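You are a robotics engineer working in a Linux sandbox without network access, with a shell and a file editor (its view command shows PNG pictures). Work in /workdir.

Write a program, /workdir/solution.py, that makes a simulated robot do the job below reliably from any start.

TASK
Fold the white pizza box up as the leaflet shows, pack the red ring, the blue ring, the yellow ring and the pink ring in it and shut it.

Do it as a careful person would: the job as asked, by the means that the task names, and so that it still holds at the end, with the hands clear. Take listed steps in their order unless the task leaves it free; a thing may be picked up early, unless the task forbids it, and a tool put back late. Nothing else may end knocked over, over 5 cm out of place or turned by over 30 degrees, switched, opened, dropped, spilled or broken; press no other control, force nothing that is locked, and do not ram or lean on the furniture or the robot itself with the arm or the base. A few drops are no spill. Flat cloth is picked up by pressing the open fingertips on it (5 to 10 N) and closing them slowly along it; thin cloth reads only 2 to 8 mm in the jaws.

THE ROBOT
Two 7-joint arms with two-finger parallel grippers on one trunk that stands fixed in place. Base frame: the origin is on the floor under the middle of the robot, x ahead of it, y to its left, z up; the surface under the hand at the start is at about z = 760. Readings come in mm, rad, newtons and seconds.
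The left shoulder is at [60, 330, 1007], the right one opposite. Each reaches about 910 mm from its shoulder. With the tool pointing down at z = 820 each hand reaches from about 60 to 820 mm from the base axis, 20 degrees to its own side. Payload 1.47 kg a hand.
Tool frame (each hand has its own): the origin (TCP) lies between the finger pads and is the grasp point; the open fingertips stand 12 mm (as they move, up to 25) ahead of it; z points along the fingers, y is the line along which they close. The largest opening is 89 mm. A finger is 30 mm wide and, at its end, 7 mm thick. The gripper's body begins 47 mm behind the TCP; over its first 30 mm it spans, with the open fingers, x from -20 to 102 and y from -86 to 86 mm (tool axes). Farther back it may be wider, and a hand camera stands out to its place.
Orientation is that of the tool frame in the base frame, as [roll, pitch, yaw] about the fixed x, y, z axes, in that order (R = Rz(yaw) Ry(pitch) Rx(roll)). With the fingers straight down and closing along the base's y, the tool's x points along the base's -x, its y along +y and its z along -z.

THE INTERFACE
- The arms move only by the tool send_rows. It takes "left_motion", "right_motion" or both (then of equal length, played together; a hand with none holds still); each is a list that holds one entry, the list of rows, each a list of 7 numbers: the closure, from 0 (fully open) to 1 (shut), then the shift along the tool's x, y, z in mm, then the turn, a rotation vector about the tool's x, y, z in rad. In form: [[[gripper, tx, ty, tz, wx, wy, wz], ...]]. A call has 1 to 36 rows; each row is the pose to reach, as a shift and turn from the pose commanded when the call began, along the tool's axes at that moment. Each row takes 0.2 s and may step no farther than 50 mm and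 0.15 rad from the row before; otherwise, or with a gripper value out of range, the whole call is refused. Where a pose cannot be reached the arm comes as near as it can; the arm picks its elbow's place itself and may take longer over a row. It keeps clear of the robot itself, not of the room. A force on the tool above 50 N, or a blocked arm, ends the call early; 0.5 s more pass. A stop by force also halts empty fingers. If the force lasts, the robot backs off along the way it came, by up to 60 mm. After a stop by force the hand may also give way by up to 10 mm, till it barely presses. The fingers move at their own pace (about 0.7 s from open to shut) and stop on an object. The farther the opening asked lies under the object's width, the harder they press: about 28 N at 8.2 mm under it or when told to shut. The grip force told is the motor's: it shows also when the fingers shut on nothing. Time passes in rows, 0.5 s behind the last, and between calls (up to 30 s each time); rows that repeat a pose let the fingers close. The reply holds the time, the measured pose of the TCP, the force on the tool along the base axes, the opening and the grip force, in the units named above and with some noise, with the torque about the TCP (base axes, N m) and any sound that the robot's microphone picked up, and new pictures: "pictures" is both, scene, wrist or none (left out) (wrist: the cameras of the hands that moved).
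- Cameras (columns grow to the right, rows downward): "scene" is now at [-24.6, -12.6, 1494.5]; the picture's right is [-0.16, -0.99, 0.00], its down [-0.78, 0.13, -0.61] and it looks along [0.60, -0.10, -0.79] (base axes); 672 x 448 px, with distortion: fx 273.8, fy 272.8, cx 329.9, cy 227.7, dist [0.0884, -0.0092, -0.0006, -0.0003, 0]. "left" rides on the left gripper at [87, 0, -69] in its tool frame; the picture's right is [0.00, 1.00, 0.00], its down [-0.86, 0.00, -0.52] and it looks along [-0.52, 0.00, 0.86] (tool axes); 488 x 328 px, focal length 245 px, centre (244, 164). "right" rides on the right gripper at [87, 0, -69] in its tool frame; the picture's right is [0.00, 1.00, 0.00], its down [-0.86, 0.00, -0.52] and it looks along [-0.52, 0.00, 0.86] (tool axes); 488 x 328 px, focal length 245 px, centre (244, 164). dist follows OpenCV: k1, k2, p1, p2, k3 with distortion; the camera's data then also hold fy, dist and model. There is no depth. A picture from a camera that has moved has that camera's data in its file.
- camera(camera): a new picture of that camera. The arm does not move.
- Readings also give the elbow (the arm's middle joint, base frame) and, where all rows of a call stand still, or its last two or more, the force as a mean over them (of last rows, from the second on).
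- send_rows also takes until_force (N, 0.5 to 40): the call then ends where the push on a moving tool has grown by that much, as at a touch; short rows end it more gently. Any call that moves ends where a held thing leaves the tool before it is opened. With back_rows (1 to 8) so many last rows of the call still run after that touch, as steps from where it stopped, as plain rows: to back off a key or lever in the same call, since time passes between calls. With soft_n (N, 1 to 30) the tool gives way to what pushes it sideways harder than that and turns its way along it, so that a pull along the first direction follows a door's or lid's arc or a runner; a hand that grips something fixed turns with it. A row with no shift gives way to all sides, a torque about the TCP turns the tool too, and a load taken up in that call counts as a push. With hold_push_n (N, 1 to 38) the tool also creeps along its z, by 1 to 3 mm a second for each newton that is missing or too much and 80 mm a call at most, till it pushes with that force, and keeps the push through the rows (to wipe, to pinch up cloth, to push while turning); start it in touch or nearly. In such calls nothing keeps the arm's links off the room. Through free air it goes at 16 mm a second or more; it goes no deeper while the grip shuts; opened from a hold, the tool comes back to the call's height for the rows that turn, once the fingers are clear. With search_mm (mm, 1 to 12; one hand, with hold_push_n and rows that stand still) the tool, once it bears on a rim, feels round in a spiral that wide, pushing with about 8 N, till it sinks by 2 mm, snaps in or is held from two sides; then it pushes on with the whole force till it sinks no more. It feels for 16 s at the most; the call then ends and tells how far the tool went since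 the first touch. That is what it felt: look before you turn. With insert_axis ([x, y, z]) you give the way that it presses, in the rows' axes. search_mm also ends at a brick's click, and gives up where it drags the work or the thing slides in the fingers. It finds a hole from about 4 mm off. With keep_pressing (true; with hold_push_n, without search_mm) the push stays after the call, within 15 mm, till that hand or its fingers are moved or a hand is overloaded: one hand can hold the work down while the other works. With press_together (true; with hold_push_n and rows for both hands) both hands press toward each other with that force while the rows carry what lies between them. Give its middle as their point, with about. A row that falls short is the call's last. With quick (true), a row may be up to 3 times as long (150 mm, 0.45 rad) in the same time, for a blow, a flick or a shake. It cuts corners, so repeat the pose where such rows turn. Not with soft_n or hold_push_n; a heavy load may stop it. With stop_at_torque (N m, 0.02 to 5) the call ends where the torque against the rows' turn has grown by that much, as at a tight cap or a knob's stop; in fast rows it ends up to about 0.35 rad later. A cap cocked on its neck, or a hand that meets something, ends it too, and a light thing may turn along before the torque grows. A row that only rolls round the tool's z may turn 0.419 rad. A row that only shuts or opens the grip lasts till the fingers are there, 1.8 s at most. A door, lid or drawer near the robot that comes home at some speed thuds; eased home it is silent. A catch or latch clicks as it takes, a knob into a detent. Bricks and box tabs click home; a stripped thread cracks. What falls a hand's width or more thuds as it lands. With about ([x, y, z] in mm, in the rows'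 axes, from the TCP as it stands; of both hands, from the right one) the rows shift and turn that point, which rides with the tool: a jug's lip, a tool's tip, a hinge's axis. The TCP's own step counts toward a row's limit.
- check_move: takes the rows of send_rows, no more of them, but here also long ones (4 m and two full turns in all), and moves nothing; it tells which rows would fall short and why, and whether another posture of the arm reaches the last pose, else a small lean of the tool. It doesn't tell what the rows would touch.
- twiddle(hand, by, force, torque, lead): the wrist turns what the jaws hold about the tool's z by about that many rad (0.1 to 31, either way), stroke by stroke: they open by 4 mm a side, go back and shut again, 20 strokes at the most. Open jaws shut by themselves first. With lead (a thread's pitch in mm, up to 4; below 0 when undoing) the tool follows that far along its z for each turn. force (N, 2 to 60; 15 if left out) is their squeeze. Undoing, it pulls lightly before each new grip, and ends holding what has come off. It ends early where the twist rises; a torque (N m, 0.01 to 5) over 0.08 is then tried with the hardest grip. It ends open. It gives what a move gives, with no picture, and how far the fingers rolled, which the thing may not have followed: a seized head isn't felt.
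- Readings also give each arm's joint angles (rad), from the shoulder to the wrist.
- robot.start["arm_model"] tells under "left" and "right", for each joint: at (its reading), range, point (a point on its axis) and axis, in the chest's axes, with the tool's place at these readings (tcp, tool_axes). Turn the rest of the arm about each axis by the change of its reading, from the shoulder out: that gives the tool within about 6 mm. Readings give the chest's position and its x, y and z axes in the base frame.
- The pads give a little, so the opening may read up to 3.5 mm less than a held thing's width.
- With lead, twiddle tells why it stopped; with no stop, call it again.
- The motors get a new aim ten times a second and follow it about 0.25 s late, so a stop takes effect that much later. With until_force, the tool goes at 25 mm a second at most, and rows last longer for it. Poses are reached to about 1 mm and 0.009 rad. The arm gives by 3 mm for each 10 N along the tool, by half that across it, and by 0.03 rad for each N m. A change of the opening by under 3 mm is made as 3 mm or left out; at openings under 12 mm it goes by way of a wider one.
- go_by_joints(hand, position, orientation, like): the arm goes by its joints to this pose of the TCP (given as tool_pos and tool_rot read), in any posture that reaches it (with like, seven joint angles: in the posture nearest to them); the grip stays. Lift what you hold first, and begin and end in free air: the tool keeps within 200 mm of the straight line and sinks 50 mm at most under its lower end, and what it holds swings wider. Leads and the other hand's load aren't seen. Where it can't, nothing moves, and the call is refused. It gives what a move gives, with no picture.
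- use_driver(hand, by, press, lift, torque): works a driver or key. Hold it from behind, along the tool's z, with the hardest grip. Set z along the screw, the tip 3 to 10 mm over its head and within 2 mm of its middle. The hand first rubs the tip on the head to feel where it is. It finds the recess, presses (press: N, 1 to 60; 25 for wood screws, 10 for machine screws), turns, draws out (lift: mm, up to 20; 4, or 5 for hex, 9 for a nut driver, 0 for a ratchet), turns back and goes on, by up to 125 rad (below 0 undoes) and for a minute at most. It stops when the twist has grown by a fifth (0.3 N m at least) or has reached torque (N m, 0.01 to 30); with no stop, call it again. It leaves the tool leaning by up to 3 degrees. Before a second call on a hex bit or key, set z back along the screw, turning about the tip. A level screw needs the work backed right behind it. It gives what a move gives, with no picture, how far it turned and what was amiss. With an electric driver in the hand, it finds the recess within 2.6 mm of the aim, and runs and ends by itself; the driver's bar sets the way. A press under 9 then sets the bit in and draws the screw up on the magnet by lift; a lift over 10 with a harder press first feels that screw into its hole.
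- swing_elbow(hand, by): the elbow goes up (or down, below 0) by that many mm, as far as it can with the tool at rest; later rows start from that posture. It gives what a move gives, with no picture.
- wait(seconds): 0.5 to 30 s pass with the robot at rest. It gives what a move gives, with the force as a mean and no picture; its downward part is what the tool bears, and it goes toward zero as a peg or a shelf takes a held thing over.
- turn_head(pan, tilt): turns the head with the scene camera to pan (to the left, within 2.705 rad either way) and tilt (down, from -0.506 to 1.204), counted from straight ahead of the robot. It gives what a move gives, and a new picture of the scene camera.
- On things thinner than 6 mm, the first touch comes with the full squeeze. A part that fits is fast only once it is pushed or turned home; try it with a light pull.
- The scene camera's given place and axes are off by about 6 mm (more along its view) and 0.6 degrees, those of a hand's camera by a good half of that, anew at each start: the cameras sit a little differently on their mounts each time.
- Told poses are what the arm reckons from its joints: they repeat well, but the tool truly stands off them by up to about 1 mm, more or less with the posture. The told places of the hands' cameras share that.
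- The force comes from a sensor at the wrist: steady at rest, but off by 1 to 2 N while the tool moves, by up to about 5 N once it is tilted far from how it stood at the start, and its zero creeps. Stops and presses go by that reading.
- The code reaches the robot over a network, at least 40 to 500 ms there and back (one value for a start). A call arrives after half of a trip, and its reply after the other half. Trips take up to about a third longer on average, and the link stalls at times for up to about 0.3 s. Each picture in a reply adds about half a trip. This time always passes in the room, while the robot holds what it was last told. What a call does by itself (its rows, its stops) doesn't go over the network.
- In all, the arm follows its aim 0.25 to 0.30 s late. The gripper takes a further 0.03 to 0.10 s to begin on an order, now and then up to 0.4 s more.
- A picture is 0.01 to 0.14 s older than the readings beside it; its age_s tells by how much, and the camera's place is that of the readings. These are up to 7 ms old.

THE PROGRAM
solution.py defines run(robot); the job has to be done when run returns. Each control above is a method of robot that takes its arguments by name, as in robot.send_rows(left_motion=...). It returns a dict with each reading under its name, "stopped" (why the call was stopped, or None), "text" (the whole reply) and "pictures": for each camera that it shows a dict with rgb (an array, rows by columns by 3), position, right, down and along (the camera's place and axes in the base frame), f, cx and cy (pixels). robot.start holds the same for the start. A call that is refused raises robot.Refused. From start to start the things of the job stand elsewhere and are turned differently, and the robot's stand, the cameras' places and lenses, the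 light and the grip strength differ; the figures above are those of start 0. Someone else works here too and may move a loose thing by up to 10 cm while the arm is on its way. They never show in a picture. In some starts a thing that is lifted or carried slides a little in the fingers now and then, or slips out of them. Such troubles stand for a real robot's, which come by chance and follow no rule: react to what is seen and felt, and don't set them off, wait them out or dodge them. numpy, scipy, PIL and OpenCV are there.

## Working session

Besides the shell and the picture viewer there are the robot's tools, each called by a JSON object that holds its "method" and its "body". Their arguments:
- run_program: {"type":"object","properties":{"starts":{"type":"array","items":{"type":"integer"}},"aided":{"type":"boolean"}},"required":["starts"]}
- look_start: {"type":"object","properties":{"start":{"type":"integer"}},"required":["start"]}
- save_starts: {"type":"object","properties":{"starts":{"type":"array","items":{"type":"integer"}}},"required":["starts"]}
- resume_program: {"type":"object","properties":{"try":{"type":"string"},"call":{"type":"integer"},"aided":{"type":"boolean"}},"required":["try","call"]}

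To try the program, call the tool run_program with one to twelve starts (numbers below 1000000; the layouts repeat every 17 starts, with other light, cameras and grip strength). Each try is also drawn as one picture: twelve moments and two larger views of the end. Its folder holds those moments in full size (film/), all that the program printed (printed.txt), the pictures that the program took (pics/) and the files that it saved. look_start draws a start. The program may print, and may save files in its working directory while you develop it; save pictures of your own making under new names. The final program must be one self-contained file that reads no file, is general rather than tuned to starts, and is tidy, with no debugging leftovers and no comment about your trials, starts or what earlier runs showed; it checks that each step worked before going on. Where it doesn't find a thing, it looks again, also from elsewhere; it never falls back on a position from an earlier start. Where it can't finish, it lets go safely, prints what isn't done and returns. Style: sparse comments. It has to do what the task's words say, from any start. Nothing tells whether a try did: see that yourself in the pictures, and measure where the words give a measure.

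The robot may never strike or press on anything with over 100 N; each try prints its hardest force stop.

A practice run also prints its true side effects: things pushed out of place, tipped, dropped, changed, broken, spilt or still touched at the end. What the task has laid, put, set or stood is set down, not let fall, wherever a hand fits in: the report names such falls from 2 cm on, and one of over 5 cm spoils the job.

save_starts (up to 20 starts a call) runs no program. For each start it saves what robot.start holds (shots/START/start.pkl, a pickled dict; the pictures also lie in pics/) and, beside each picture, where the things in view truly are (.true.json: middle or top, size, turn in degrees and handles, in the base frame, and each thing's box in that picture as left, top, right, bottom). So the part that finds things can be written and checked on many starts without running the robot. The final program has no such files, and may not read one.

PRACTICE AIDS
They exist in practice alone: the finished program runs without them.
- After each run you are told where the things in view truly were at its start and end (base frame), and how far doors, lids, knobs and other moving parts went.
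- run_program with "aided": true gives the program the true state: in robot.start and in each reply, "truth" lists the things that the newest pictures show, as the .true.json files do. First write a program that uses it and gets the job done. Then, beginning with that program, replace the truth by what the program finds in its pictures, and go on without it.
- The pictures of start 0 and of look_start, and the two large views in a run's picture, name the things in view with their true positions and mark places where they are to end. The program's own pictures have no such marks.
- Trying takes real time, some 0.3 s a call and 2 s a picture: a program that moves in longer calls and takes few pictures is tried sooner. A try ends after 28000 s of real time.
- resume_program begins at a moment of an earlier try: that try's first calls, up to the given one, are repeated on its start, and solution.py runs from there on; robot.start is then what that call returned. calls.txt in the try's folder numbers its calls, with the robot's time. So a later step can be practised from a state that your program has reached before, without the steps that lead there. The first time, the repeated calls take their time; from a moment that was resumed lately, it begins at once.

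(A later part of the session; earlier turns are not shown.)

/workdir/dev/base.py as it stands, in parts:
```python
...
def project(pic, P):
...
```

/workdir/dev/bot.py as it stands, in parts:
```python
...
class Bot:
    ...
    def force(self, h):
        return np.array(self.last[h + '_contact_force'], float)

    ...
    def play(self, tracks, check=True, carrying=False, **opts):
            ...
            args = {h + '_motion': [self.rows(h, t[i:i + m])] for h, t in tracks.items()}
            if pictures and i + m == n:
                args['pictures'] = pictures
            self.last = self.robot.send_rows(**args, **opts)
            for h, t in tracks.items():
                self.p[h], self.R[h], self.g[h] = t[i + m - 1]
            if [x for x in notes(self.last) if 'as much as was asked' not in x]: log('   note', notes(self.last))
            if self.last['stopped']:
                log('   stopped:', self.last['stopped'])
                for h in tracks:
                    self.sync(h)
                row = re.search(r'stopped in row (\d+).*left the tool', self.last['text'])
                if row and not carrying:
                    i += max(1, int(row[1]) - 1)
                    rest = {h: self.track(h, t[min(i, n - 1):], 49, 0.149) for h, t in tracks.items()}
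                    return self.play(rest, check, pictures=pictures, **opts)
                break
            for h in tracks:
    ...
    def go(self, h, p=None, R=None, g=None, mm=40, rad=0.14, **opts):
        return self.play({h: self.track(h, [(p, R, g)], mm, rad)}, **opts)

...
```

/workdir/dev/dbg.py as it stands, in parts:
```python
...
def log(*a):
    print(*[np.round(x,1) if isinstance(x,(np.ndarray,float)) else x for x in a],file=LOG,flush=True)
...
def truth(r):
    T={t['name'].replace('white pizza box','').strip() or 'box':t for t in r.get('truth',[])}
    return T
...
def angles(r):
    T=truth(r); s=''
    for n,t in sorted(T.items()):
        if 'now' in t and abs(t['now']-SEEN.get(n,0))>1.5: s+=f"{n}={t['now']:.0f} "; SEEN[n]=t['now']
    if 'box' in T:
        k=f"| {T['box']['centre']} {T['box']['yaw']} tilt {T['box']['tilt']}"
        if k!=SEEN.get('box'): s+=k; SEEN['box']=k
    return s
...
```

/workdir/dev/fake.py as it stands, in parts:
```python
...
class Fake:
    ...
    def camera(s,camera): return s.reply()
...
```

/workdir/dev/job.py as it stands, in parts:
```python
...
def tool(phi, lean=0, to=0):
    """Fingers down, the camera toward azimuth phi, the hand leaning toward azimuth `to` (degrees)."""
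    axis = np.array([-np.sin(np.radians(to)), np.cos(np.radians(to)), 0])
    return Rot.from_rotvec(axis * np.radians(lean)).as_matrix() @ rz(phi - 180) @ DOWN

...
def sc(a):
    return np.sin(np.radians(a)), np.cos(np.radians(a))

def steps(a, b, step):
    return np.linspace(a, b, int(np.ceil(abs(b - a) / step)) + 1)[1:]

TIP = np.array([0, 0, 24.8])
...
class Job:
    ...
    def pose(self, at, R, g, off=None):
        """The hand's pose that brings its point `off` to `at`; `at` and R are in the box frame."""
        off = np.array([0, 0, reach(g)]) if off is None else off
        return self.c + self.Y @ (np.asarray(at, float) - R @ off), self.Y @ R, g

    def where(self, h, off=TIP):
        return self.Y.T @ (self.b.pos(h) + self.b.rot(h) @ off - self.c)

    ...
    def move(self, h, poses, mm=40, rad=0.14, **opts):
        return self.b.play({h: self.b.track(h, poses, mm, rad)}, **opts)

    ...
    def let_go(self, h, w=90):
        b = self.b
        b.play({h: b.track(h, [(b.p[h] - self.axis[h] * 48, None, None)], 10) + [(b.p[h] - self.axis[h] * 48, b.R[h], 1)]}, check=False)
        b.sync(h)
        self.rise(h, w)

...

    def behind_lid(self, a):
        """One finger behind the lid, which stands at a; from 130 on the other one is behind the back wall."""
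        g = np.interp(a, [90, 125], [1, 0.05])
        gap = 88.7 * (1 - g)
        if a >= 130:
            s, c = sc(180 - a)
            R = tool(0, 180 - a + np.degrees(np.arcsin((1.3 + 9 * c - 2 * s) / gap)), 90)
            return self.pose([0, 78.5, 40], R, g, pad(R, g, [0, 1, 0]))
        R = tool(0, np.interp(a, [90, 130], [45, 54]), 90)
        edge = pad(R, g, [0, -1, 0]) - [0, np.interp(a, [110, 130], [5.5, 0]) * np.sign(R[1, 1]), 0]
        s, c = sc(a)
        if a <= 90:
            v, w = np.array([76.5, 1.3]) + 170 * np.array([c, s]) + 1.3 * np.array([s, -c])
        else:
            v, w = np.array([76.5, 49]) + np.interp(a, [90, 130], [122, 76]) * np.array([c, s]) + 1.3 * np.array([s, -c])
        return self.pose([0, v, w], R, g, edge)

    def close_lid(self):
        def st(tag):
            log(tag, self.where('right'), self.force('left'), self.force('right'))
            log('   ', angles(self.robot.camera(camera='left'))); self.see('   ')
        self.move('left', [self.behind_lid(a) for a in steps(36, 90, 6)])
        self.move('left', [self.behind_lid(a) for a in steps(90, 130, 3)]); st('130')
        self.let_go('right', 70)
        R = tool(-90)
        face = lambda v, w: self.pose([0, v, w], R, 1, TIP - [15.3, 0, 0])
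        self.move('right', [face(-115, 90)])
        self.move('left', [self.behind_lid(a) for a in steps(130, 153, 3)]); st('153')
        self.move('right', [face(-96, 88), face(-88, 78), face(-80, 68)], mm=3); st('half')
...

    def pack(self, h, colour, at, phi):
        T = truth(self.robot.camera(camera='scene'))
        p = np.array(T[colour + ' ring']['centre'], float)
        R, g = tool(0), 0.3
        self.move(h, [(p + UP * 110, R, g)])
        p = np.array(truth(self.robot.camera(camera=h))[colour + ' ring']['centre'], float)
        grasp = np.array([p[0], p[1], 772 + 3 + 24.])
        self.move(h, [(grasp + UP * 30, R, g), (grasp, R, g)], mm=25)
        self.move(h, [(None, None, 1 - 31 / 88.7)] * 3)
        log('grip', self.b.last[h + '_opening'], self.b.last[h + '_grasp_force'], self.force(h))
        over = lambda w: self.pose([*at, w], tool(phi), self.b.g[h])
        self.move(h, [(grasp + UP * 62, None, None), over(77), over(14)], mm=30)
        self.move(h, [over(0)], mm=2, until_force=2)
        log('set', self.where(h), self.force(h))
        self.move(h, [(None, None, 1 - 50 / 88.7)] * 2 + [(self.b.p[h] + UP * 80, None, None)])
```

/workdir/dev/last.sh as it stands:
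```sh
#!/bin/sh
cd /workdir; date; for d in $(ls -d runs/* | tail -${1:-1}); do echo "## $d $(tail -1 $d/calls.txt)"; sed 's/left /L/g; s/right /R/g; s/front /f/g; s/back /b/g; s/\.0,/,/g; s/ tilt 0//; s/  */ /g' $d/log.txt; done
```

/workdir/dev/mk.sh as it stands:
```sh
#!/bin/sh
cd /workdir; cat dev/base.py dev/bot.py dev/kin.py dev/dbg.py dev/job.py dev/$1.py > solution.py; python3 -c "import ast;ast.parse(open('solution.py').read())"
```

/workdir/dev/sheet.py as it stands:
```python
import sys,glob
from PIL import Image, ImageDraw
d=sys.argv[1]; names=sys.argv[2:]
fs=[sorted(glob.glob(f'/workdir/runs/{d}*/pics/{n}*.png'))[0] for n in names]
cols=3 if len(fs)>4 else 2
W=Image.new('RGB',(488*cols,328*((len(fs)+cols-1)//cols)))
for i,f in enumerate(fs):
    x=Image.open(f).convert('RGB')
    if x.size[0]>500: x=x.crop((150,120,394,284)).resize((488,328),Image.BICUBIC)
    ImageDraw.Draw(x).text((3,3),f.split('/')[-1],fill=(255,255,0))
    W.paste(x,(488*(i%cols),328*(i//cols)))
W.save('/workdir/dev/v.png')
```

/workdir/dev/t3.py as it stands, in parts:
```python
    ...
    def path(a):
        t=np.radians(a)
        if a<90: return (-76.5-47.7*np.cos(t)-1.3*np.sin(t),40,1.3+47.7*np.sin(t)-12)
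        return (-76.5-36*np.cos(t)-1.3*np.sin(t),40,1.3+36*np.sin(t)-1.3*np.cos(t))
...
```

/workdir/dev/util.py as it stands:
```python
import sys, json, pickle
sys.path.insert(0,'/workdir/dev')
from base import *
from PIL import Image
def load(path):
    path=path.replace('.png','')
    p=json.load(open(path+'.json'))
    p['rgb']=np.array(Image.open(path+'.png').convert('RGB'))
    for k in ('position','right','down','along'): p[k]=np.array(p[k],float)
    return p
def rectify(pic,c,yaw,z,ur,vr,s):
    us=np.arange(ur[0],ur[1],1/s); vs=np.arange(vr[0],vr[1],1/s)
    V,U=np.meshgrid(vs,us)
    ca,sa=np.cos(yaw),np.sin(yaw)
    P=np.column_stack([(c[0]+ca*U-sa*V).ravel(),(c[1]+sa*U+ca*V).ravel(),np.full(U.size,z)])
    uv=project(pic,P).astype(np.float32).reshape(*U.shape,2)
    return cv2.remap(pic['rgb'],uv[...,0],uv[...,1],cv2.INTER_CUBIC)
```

```bash
cd /workdir; dev/last.sh 1 | tail -n +11
```

```text
over lid flap=105 | [494, 96, 762.0] -3.0
released lid flap=54 
 stopped: stopped in row 5 (Rhand): the force on the tool changed by as much as was asked; the commanded pose now lies on the row's line, as far along as the tool got
hold [20.5 5.4 2.9] [ 5.8 8.7 27.7]
wing 2.8 [-1.8 -0.7 0.2]
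raised [-2.9 -0.8 -0.9]
raised bwall=45 Llid wing=90 lid=11 | [494, 96, 761.0] -4.0
let go bwall=15 Llid wing=85 lid=-1 
lid up [ 0.2 0.5 -0.1]
up bwall=83 lid=10 | [494, 95, 761.0] -4.0
released bwall=39 lid=0 
state 
packed 
 stopped: stopped in row 6 (Rhand): the force on the tool changed by as much as was asked; the commanded pose now lies on the row's line, as far along as the tool got
hold [ -0.2 -75.9 49.9] [-3.8 -1.5 24.3]
130 [ 0. -76.2 50. ] [0.4 0.1 1.9] [-1.5 -0.3 23.3]
 bwall=90 inner wall=99 Lbear=90 lid=40 Rbear=90 Rfear=90 | [494, 95, 762.0] -4.0
 
153 [ -0.3 -129.7 90.1] [0.5 0.4 1.9] [-0.3 0.2 0.1]
 Llid wing=87 lid=59 lid flap=42 | [492, 83, 761.0] -4.0
 
half [ -0.2 -95.6 68.4] [-1. 1.8 3.7] [-0.5 -2.1 0.2]
 lid flap=61 
 
pushed [ -0.3 -80.1 54.8] [-0.9 2. 4.1] [ 0.5 -2.5 0. ]
 lid flap=92 | [493, 83, 761.0] -4.0
 
170 [ -1.7 -80. 55.1] [0.3 1.6 2.9] [-0.4 -1.6 0. ]
 lid=74 lid flap=102 | [492, 82, 761.0] -4.0
 
b[ 0.2 -95.8 57.5] [0. 1.4 1.5] [-0.4 -0.7 0. ]
 lid=76 lid flap=72 
 
183 [ 0.1 -95.4 57.5] [-2.5 -2.2 7.5] [-0.3 0.1 0.1]
 lid=86 lid flap=36 | [492, 79, 761.0] -4.0
 
 note ['stopped in row 3 (Lhand): the held thing Lthe tool; the commanded pose is now the measured one']
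 stopped: stopped in row 3 (Lhand): the held thing Lthe tool; the commanded pose is now the measured one
bwall=74 Lbear=88 Llid wing=85 lid=58 lid flap=46 Rbear=88 
off 
{'lid': 58, 'wall top': 79.6, 'lid flap': 45.8, 'fwall': 89.5, 'Llid wing': 84.6, 'inner wall': 99.4, 'Rlid wing': 86.2, 'Rfear': 89.6, 'bwall': 74.2, 'Lbear': 88.3, 'Rbear': 88.3}
{'lid': 58, 'wall top': 79.6, 'lid flap': 45.8, 'fwall': 89.5, 'Llid wing': 84.6, 'inner wall': 99.4, 'Rlid wing': 86.2, 'Rfear': 89.6, 'bwall': 74.2, 'Lbear': 88.3, 'Rbear': 88.3}
```

```bash
cd /workdir; python3 dev/sheet.py 025 $(ls runs/025_start2/pics | grep left.png | head -7 | tail -6 | sed 's/.png//'); ls runs/025_start2/pics | grep left.png | tr '\n' ' '; python3 - <<'E'
import json,glob,numpy as np
for f in sorted(glob.glob('/workdir/runs/025_start2/pics/*left.json')):
    d=json.load(open(f)); print(f[-13:],{k:(np.round(v,3).tolist() if k in('position','right','along') else v) for k,v in d.items() if k in('position','right','along','age_s')})
E
tail -32 runs/025_start2/calls.txt | tr '\n' ';'
```

```text
242_left.png 248_left.png 251_left.png 254_left.png 257_left.png 260_left.png 263_left.png 268_left.png 271_left.png 274_left.png 242_left.json {'position': [590.3, 209.5, 882.2], 'right': [-0.041, -0.592, 0.805], 'along': [-0.566, -0.65, -0.507], 'age_s': 0.023}
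248_left.json {'position': [588.2, 176.9, 892.3], 'right': [-0.063, -0.839, 0.54], 'along': [-0.548, -0.423, -0.722], 'age_s': 0.026}
251_left.json {'position': [588.4, 177.6, 893.4], 'right': [-0.064, -0.837, 0.543], 'along': [-0.548, -0.425, -0.72], 'age_s': 0.046}
254_left.json {'position': [588.5, 177.5, 893.8], 'right': [-0.065, -0.837, 0.544], 'along': [-0.548, -0.425, -0.72], 'age_s': 0.034}
257_left.json {'position': [585.5, 139.5, 891.5], 'right': [-0.062, -0.956, 0.287], 'along': [-0.535, -0.211, -0.818], 'age_s': 0.035}
260_left.json {'position': [585.4, 139.5, 890.5], 'right': [-0.062, -0.956, 0.287], 'along': [-0.536, -0.21, -0.818], 'age_s': 0.041}
263_left.json {'position': [583.5, 115.2, 888.7], 'right': [-0.077, -0.994, 0.079], 'along': [-0.518, -0.028, -0.855], 'age_s': 0.03}
268_left.json {'position': [582.4, 138.2, 976.2], 'right': [-0.072, -0.995, 0.07], 'along': [-0.518, -0.023, -0.855], 'age_s': 0.05}
271_left.json {'position': [582.2, 138.1, 975.9], 'right': [-0.072, -0.995, 0.069], 'along': [-0.518, -0.022, -0.855], 'age_s': 0.033}
274_left.json {'position': [582.2, 138.1, 975.9], 'right': [-0.072, -0.995, 0.069], 'along': [-0.518, -0.022, -0.855], 'age_s': 0.034}
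202 414.9 s camera;203 415.4 s camera;204 417.6 s send_rows;205 418.7 s send_rows;206 421.9 s send_rows;207 424.4 s send_rows;208 424.7 s camera;209 425.2 s camera;210 428.8 s send_rows;211 429.0 s camera;212 429.5 s camera;213 432.1 s send_rows;214 432.4 s camera;215 432.9 s camera;216 436.2 s send_rows;217 436.4 s camera;218 436.9 s camera;219 438.9 s send_rows;220 439.1 s camera;221 439.6 s camera;222 442.0 s send_rows;223 442.3 s camera;224 442.7 s camera;225 444.3 s send_rows;226 446.0 s send_rows;227 449.1 s send_rows;228 449.4 s camera;229 449.9 s camera;230 462.8 s wait;231 463.2 s camera;232 476.2 s wait;233 476.5 s camera;
```

View /workdir/dev/v.png

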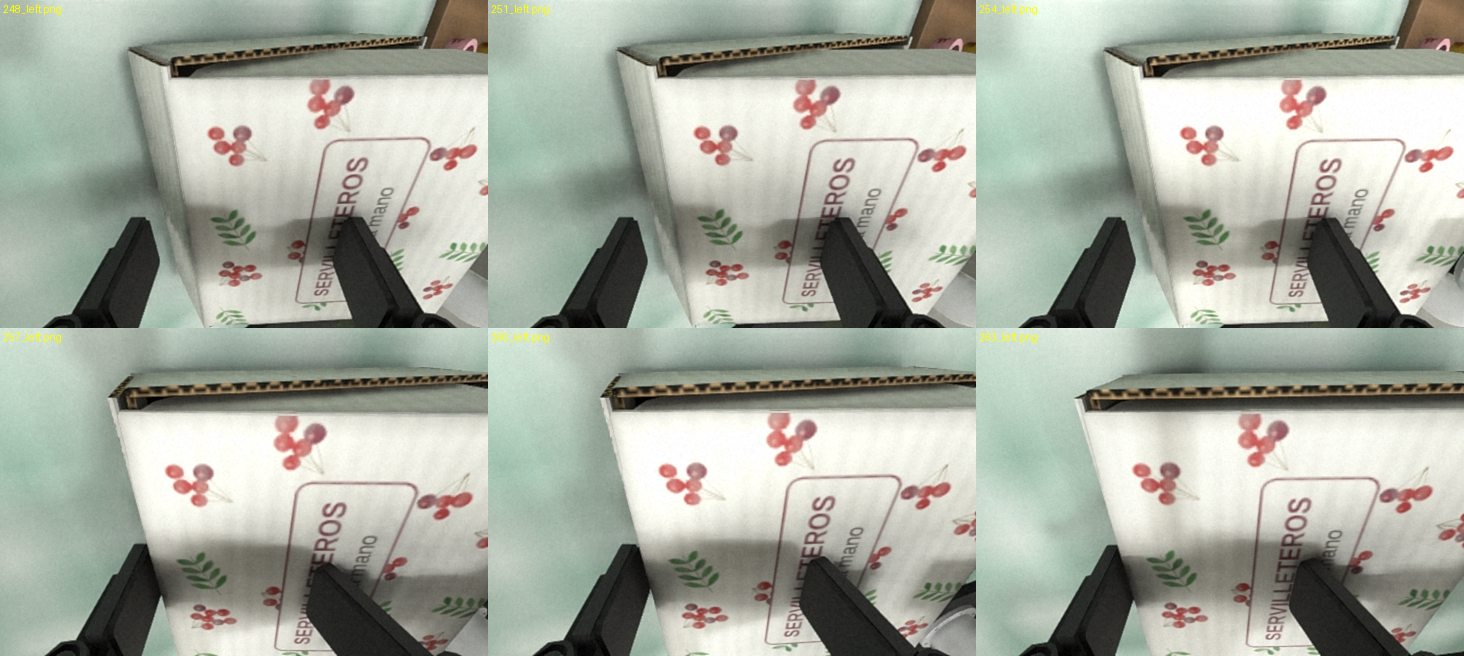

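```bash
cd /workdir; python3 - <<'E'
s=open('dev/job.py').read()
i=s.index('    def behind_lid'); k=s.index('    def pack')
s=s[:i]+'''    def behind_lid(self, a):
        """The shut fingers on the outer face of the lid, which stands at a (180 is shut)."""
        R = tool(0, np.interp(a, [90, 170], [45, 30]), 90)
        edge = np.array([0, np.interp(a, [120, 150], [-5.5, 5.5]) * np.sign(R[1, 1]), 24.8])
        s, c = sc(a)
        hinge, r = ([76.5, 1.3], 170) if a <= 90 else ([76.5, 49], np.interp(a, [90, 130], [122, 95]) if a < 130 else -61 / c)
        v, w = hinge + r * np.array([c, s]) + 1.3 * np.array([s, -c])
        return self.pose([0, v, w], R, 1, edge)

    def close_lid(self):
        def st(tag):
            log(tag, self.where('right'), self.force('left'), self.force('right'))
            for cam in ('left', 'right'):
                r = self.robot.camera(camera=cam); log('   ', angles(r), {n: t['centre'] for n, t in truth(r).items() if n in ('lid flap', 'wall top')})
        self.move('left', [self.behind_lid(a) for a in steps(36, 90, 6)])
        self.move('left', [self.behind_lid(a) for a in steps(90, 130, 4)]); st('130')
        self.let_go('right', 70)
        R = tool(-90)
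        face = lambda v, w: self.pose([0, v, w], R, 1, TIP - [15.3, 0, 0])
        self.move('right', [face(-115, 90)])
        self.move('left', [self.behind_lid(a) for a in steps(130, 153, 3)]); st('153')
        self.move('right', [face(-96, 88), face(-88, 78), face(-80, 68), face(-72, 60), face(-62, 55)], mm=3); st('pushed')
        self.move('left', [self.behind_lid(a) for a in steps(153, 167, 1.5)]); st('167')
        self.b.play({'left': [self.behind_lid(a) for a in np.linspace(168, 174, 6)], 'right': [face(v, 55) for v in np.linspace(-63, -69, 6)]}); st('174')
        self.move('right', [face(-85, 57)], mm=4)
        self.move('left', [self.behind_lid(a) for a in steps(174, 184, 2)]); st('184')

'''+s[k:]
open('dev/job.py','w').write(s)
s=open('dev/bot.py').read()
s=s.replace("                log('   stopped:', self.last['stopped'])\n","")
open('dev/bot.py','w').write(s)
E
dev/mk.sh m7
```

```text
(no output)
```

{"method": "resume_program", "body": {"try": "022_start2", "call": 160, "aided": true}}

```text
start 2: the program ran to its end; ended at 476 s after 70 calls; force stops 0; side effects: none; picture: runs/026_start2/film.png
truly, at the start (base frame, mm): white pizza box middle [496.0, 101.0, 761.0], turned -4.0 degrees; red ring middle [596.0, -242.0, 780.0], turned 81.0 degrees; white pizza box inside top [496.0, 103.0, 763.0], turned -4.0 degrees; blue ring middle [610.0, -159.0, 780.0], turned 81.0 degrees; yellow ring middle [512.0, -229.0, 780.0], turned 81.0 degrees; pink ring middle [526.0, -145.0, 780.0], turned 81.0 degrees; white pizza box left side middle [395.0, 108.0, 761.0], turned to 0.0 degrees (shut 90.0, open 0.0); white pizza box left front ear middle [389.0, 5.0, 761.0], turned to -0.0 degrees (shut 90.0, open 0.0);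 white pizza box left back ear middle [402.0, 208.0, 761.0], turned to 0.0 degrees (shut 90.0, open 0.0); white pizza box front wall middle [489.0, 1.0, 761.0], turned to -0.0 degrees (shut 90.0, open 0.0); white pizza box back wall middle [502.0, 202.0, 761.0], turned to -0.0 degrees (shut 90.0, open 0.0); white pizza box wall top middle [487.0, -27.0, 761.0], turned to -0.0 degrees (shut 90.0, open 0.0); white pizza box inner wall middle [485.0, -54.0, 761.0], turned to -0.0 degrees (shut 90.0, open 0.0); white pizza box left lid wing middle [419.0, 306.0, 761.0], turned to 0.0 degrees (shut 90.0, open 0.0); white pizza box right side middle [596.0, 95.0, 761.0], turned to 0.0 degrees (shut 90.0, open 0.0); white pizza box lid middle [508.0, 297.0, 761.0], turned to -0.0 degrees (shut 90.0, open 0.0)
truly, at the end (base frame, mm): white pizza box middle [494.0, 91.0, 761.0], turned -3.0 degrees; red ring middle [596.0, -242.0, 780.0], turned 81.0 degrees; blue ring middle [610.0, -159.0, 780.0], turned 81.0 degrees; yellow ring middle [512.0, -229.0, 780.0], turned 81.0 degrees; pink ring middle [526.0, -145.0, 780.0], turned 81.0 degrees; white pizza box wall top middle [490.0, 18.0, 810.0], turned to 79.2 degrees (shut 90.0, open 0.0); white pizza box front wall middle [489.0, 15.0, 786.0], turned to 89.5 degrees (shut 90.0, open 0.0); white pizza box inner wall middle [490.0, 22.0, 787.0], turned to 99.8 degrees (shut 90.0, open 0.0); white pizza box lid flap middle [490.0, 26.0, 785.0], turned to 85.3 degrees (shut 90.0, open 0.0); white pizza box right front ear middle [537.0, 15.0, 786.0], turned to 89.6 degrees (shut 90.0, open 0.0); white pizza box lid middle [494.0, 98.0, 807.0], turned to 94.5 degrees (shut 90.0, open 0.0); white pizza box back wall middle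 [498.0, 169.0, 786.0], turned to 87.5 degrees (shut 90.0, open 0.0); white pizza box right back ear middle [548.0, 162.0, 786.0], turned to 89.6 degrees (shut 90.0, open 0.0); white pizza box left lid wing middle [421.0, 100.0, 789.0], turned to 87.8 degrees (shut 90.0, open 0.0); white pizza box right lid wing middle [567.0, 92.0, 789.0], turned to 87.8 degrees (shut 90.0, open 0.0); white pizza box left side middle [417.0, 96.0, 786.0], turned to 89.6 degrees (shut 90.0, open 0.0)
truly, parts that move: white pizza box left side turns from 90 (shut) to 0 (open) degrees: 0 at the start, 0 to 89.6 on the way, 89.6 at the end; white pizza box left front ear turns from 90 (shut) to 0 (open) degrees: -0 at the start, -0 to -0 on the way, -0 at the end; white pizza box left back ear turns from 90 (shut) to 0 (open) degrees: 0 at the start, 0 to 90 on the way, 89.6 at the end; white pizza box front wall turns from 90 (shut) to 0 (open) degrees: -0 at the start, -0 to 90.5 on the way, 89.5 at the end; white pizza box back wall turns from 90 (shut) to 0 (open) degrees: -0 at the start, -0.2 to 90.5 on the way, 87.5 at the end; white pizza box wall top turns from 90 (shut) to 0 (open) degrees: -0 at the start, -0 to 79.7 on the way, 79.2 at the end; white pizza box inner wall turns from 90 (shut) to 0 (open) degrees: -0 at the start, -0 to 99.8 on the way, 99.8 at the end; white pizza box left lid wing turns from 90 (shut) to 0 (open) degrees: 0 at the start, 0 to 90.3 on the way, 87.8 at the end
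```

```bash
cd /workdir; dev/last.sh 1 | tail -n +11
```

```text
released lid flap=53 
hold [19.8 4.7 2.8] [ 2.7 6.2 29. ]
wing 3.2 [-2.3 0.3 0.2]
raised [-2.7 -1.9 -2.7]
raised bwall=44 Llid wing=90 lid=13 | [494, 96, 761.0] -4.0
let go bwall=14 Llid wing=85 lid=-0 | [494, 95, 761.0] -4.0
lid up [0.1 0.6 0.6]
up bwall=82 lid=11 
released bwall=38 lid=1 
state 
packed 
hold [ 0.3 -77.5 48.5] [-1.7 -1.4 21.9]
130 [ 0.9 -79.6 45.7] [0.4 0.7 1.2] [-2. -4. 22.4]
 bwall=90 inner wall=99 lid=40 Rfear=91 {'wall top': [490, 23, 810.0], 'lid flap': [492, 58, 916.0]}
 | [494, 96, 762.0] -4.0 {'wall top': [489, 23, 810.0], 'lid flap': [492, 59, 915.0]}
153 [ -0.1 -130.2 90.5] [-0.2 -0.1 1.7] [-0.1 0.1 0.1]
 Lbear=90 Llid wing=87 lid=60 lid flap=42 Rbear=90 | [494, 87, 761.0] -4.0 {'lid flap': [489, 20, 876.0], 'wall top': [489, 14, 810.0]}
 {'lid flap': [489, 20, 876.0], 'wall top': [489, 14, 810.0]}
pushed [ -0.3 -77.1 55.2] [0.2 1.6 1. ] [-1. -1.8 0.4]
 lid flap=113 | [494, 87, 761.0] -3.0 {'lid flap': [491, 37, 861.0], 'wall top': [490, 14, 810.0]}
 {'lid flap': [491, 37, 861.0], 'wall top': [490, 14, 810.0]}
167 [ 0.1 -80.2 52.8] [-3. 4.8 10.9] [-0.1 -4.9 0.1]
 bwall=86 lid=75 lid flap=108 | [495, 87, 762.0] -3.0 {'lid flap': [491, 32, 837.0], 'wall top': [490, 14, 810.0]}
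 {'lid flap': [492, 32, 837.0], 'wall top': [490, 14, 810.0]}
174 [ -0.7 -85.6 53.5] [-1.3 2.6 7.5] [-0.1 -3.7 -1.9]
 lid=83 lid flap=100 | [495, 87, 761.0] -3.0 {'lid flap': [491, 26, 815.0], 'wall top': [491, 14, 810.0]}
 {'lid flap': [491, 26, 815.0], 'wall top': [491, 14, 810.0]}
184 [ -0.3 -100. 57.1] [ 0.4 -1.1 7.1] [-0.3 0.2 0.2]
 bwall=88 lid=94 lid flap=85 Rlid wing=88 {'wall top': [490, 14, 810.0], 'lid flap': [491, 22, 785.0]}
 {'wall top': [490, 14, 810.0], 'lid flap': [491, 22, 785.0]}
| [494, 91, 761.0] -3.0
off 
{'wall top': 79.2, 'fwall': 89.5, 'inner wall': 99.8, 'lid flap': 85.3, 'Rfear': 89.6, 'lid': 94.5, 'bwall': 87.5, 'Rbear': 89.6, 'Llid wing': 87.8, 'Rlid wing': 87.8, 'Lside': 89.6}
{'wall top': 79.2, 'fwall': 89.5, 'inner wall': 99.8, 'lid flap': 85.3, 'Rfear': 89.6, 'lid': 94.5, 'bwall': 87.5, 'Rbear': 89.6, 'Llid wing': 87.8, 'Rlid wing': 87.8, 'Lside': 89.6}
```

```bash
cd /workdir
python3 - <<'E'
from PIL import Image
fs=['shots/0/pics/000_left.png','shots/5/pics/000_left.png','shots/11/pics/000_left.png','shots/7/pics/000_left.png','runs/024_start2/pics/261_right.png','runs/024_start2/pics/237_right.png']
import glob
fs=[f if glob.glob(f) else sorted(glob.glob(f.replace('000_','*_')))[0] for f in fs]
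W=Image.new('RGB',(488*3,328*2))
for i,f in enumerate(fs): W.paste(Image.open(f),(488*(i%3),328*(i//3)))
W.save('dev/v.png')
E
python3 - <<'E'
import sys; sys.path.insert(0,'/workdir/dev')
from util import *
p=load('/workdir/runs/024_start2/pics/261_right')
print(p['position'], project(p,[[610,-159,788],[561,-178,788]]))
E
```

```text
[ 695.8 -158.2  960.7] [[244.70905149 144.52038083]
 [266.09718189 193.9788925 ]]
```

View /workdir/dev/v.png

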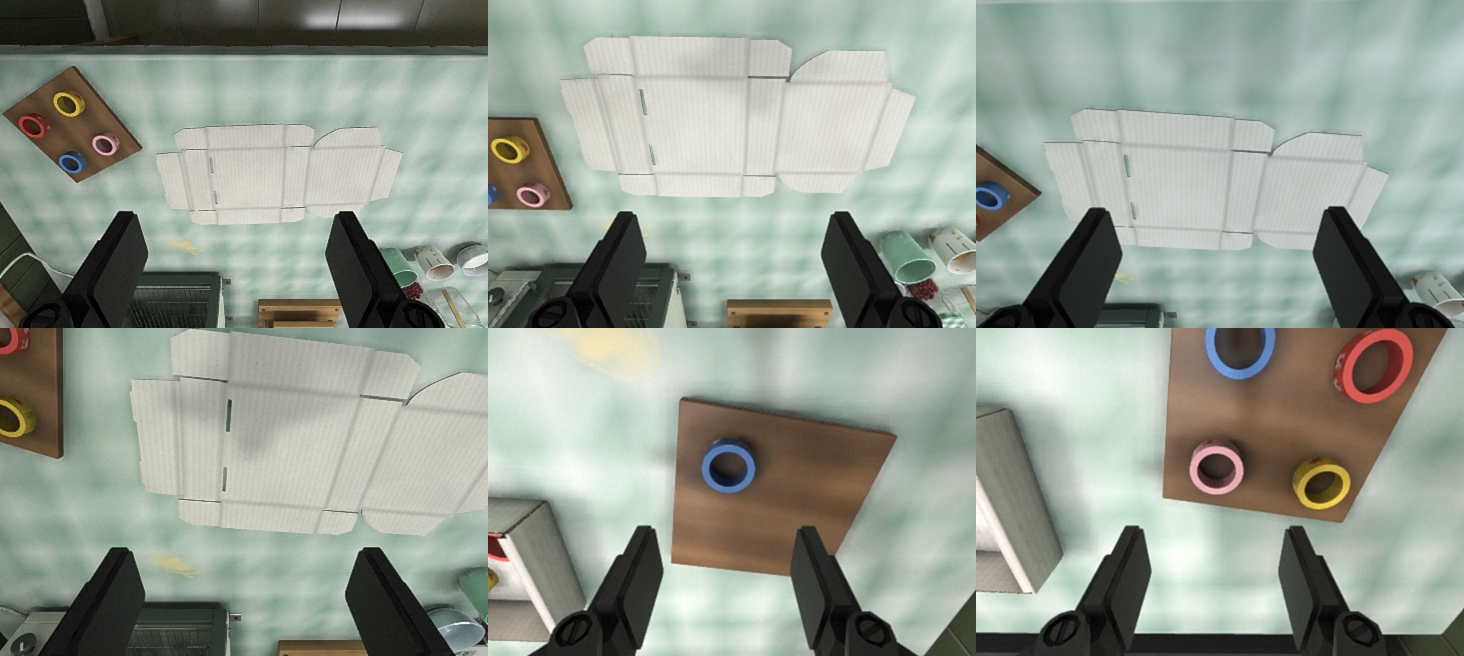

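```bash
cd /workdir; python3 - <<'E'
import sys,glob; sys.path.insert(0,'/workdir/dev')
from util import *
out=[]
for f in ['shots/0/pics/*_left.png','shots/5/pics/*_left.png','shots/11/pics/*_left.png','shots/3/pics/*_scene.png','shots/9/pics/*_scene.png','runs/024_start2/pics/261_right.png']:
    p=load(sorted(glob.glob(f))[0]); a=p['rgb'].astype(np.float32)
    if a.shape[1]>500: a=cv2.resize(a[120:284,150:394],(488,328),interpolation=cv2.INTER_CUBIC)
    L=np.log(cv2.GaussianBlur(a,(0,0),0.8)+8)
    c=L[...,1]-L[...,0]
    out.append(np.clip(128+c*800,0,255).astype(np.uint8))
Image.fromarray(np.vstack([np.hstack(out[:3]),np.hstack(out[3:])])).save('dev/v.png')
W=Image.new('RGB',(672*2,448*2))
for i,s in enumerate((3,9,12,14)): W.paste(Image.open(glob.glob(f'shots/{s}/pics/*_scene.png')[0]),(672*(i%2),448*(i//2)))
W.save('dev/v2.png')
E
```

```text
(no output)
```

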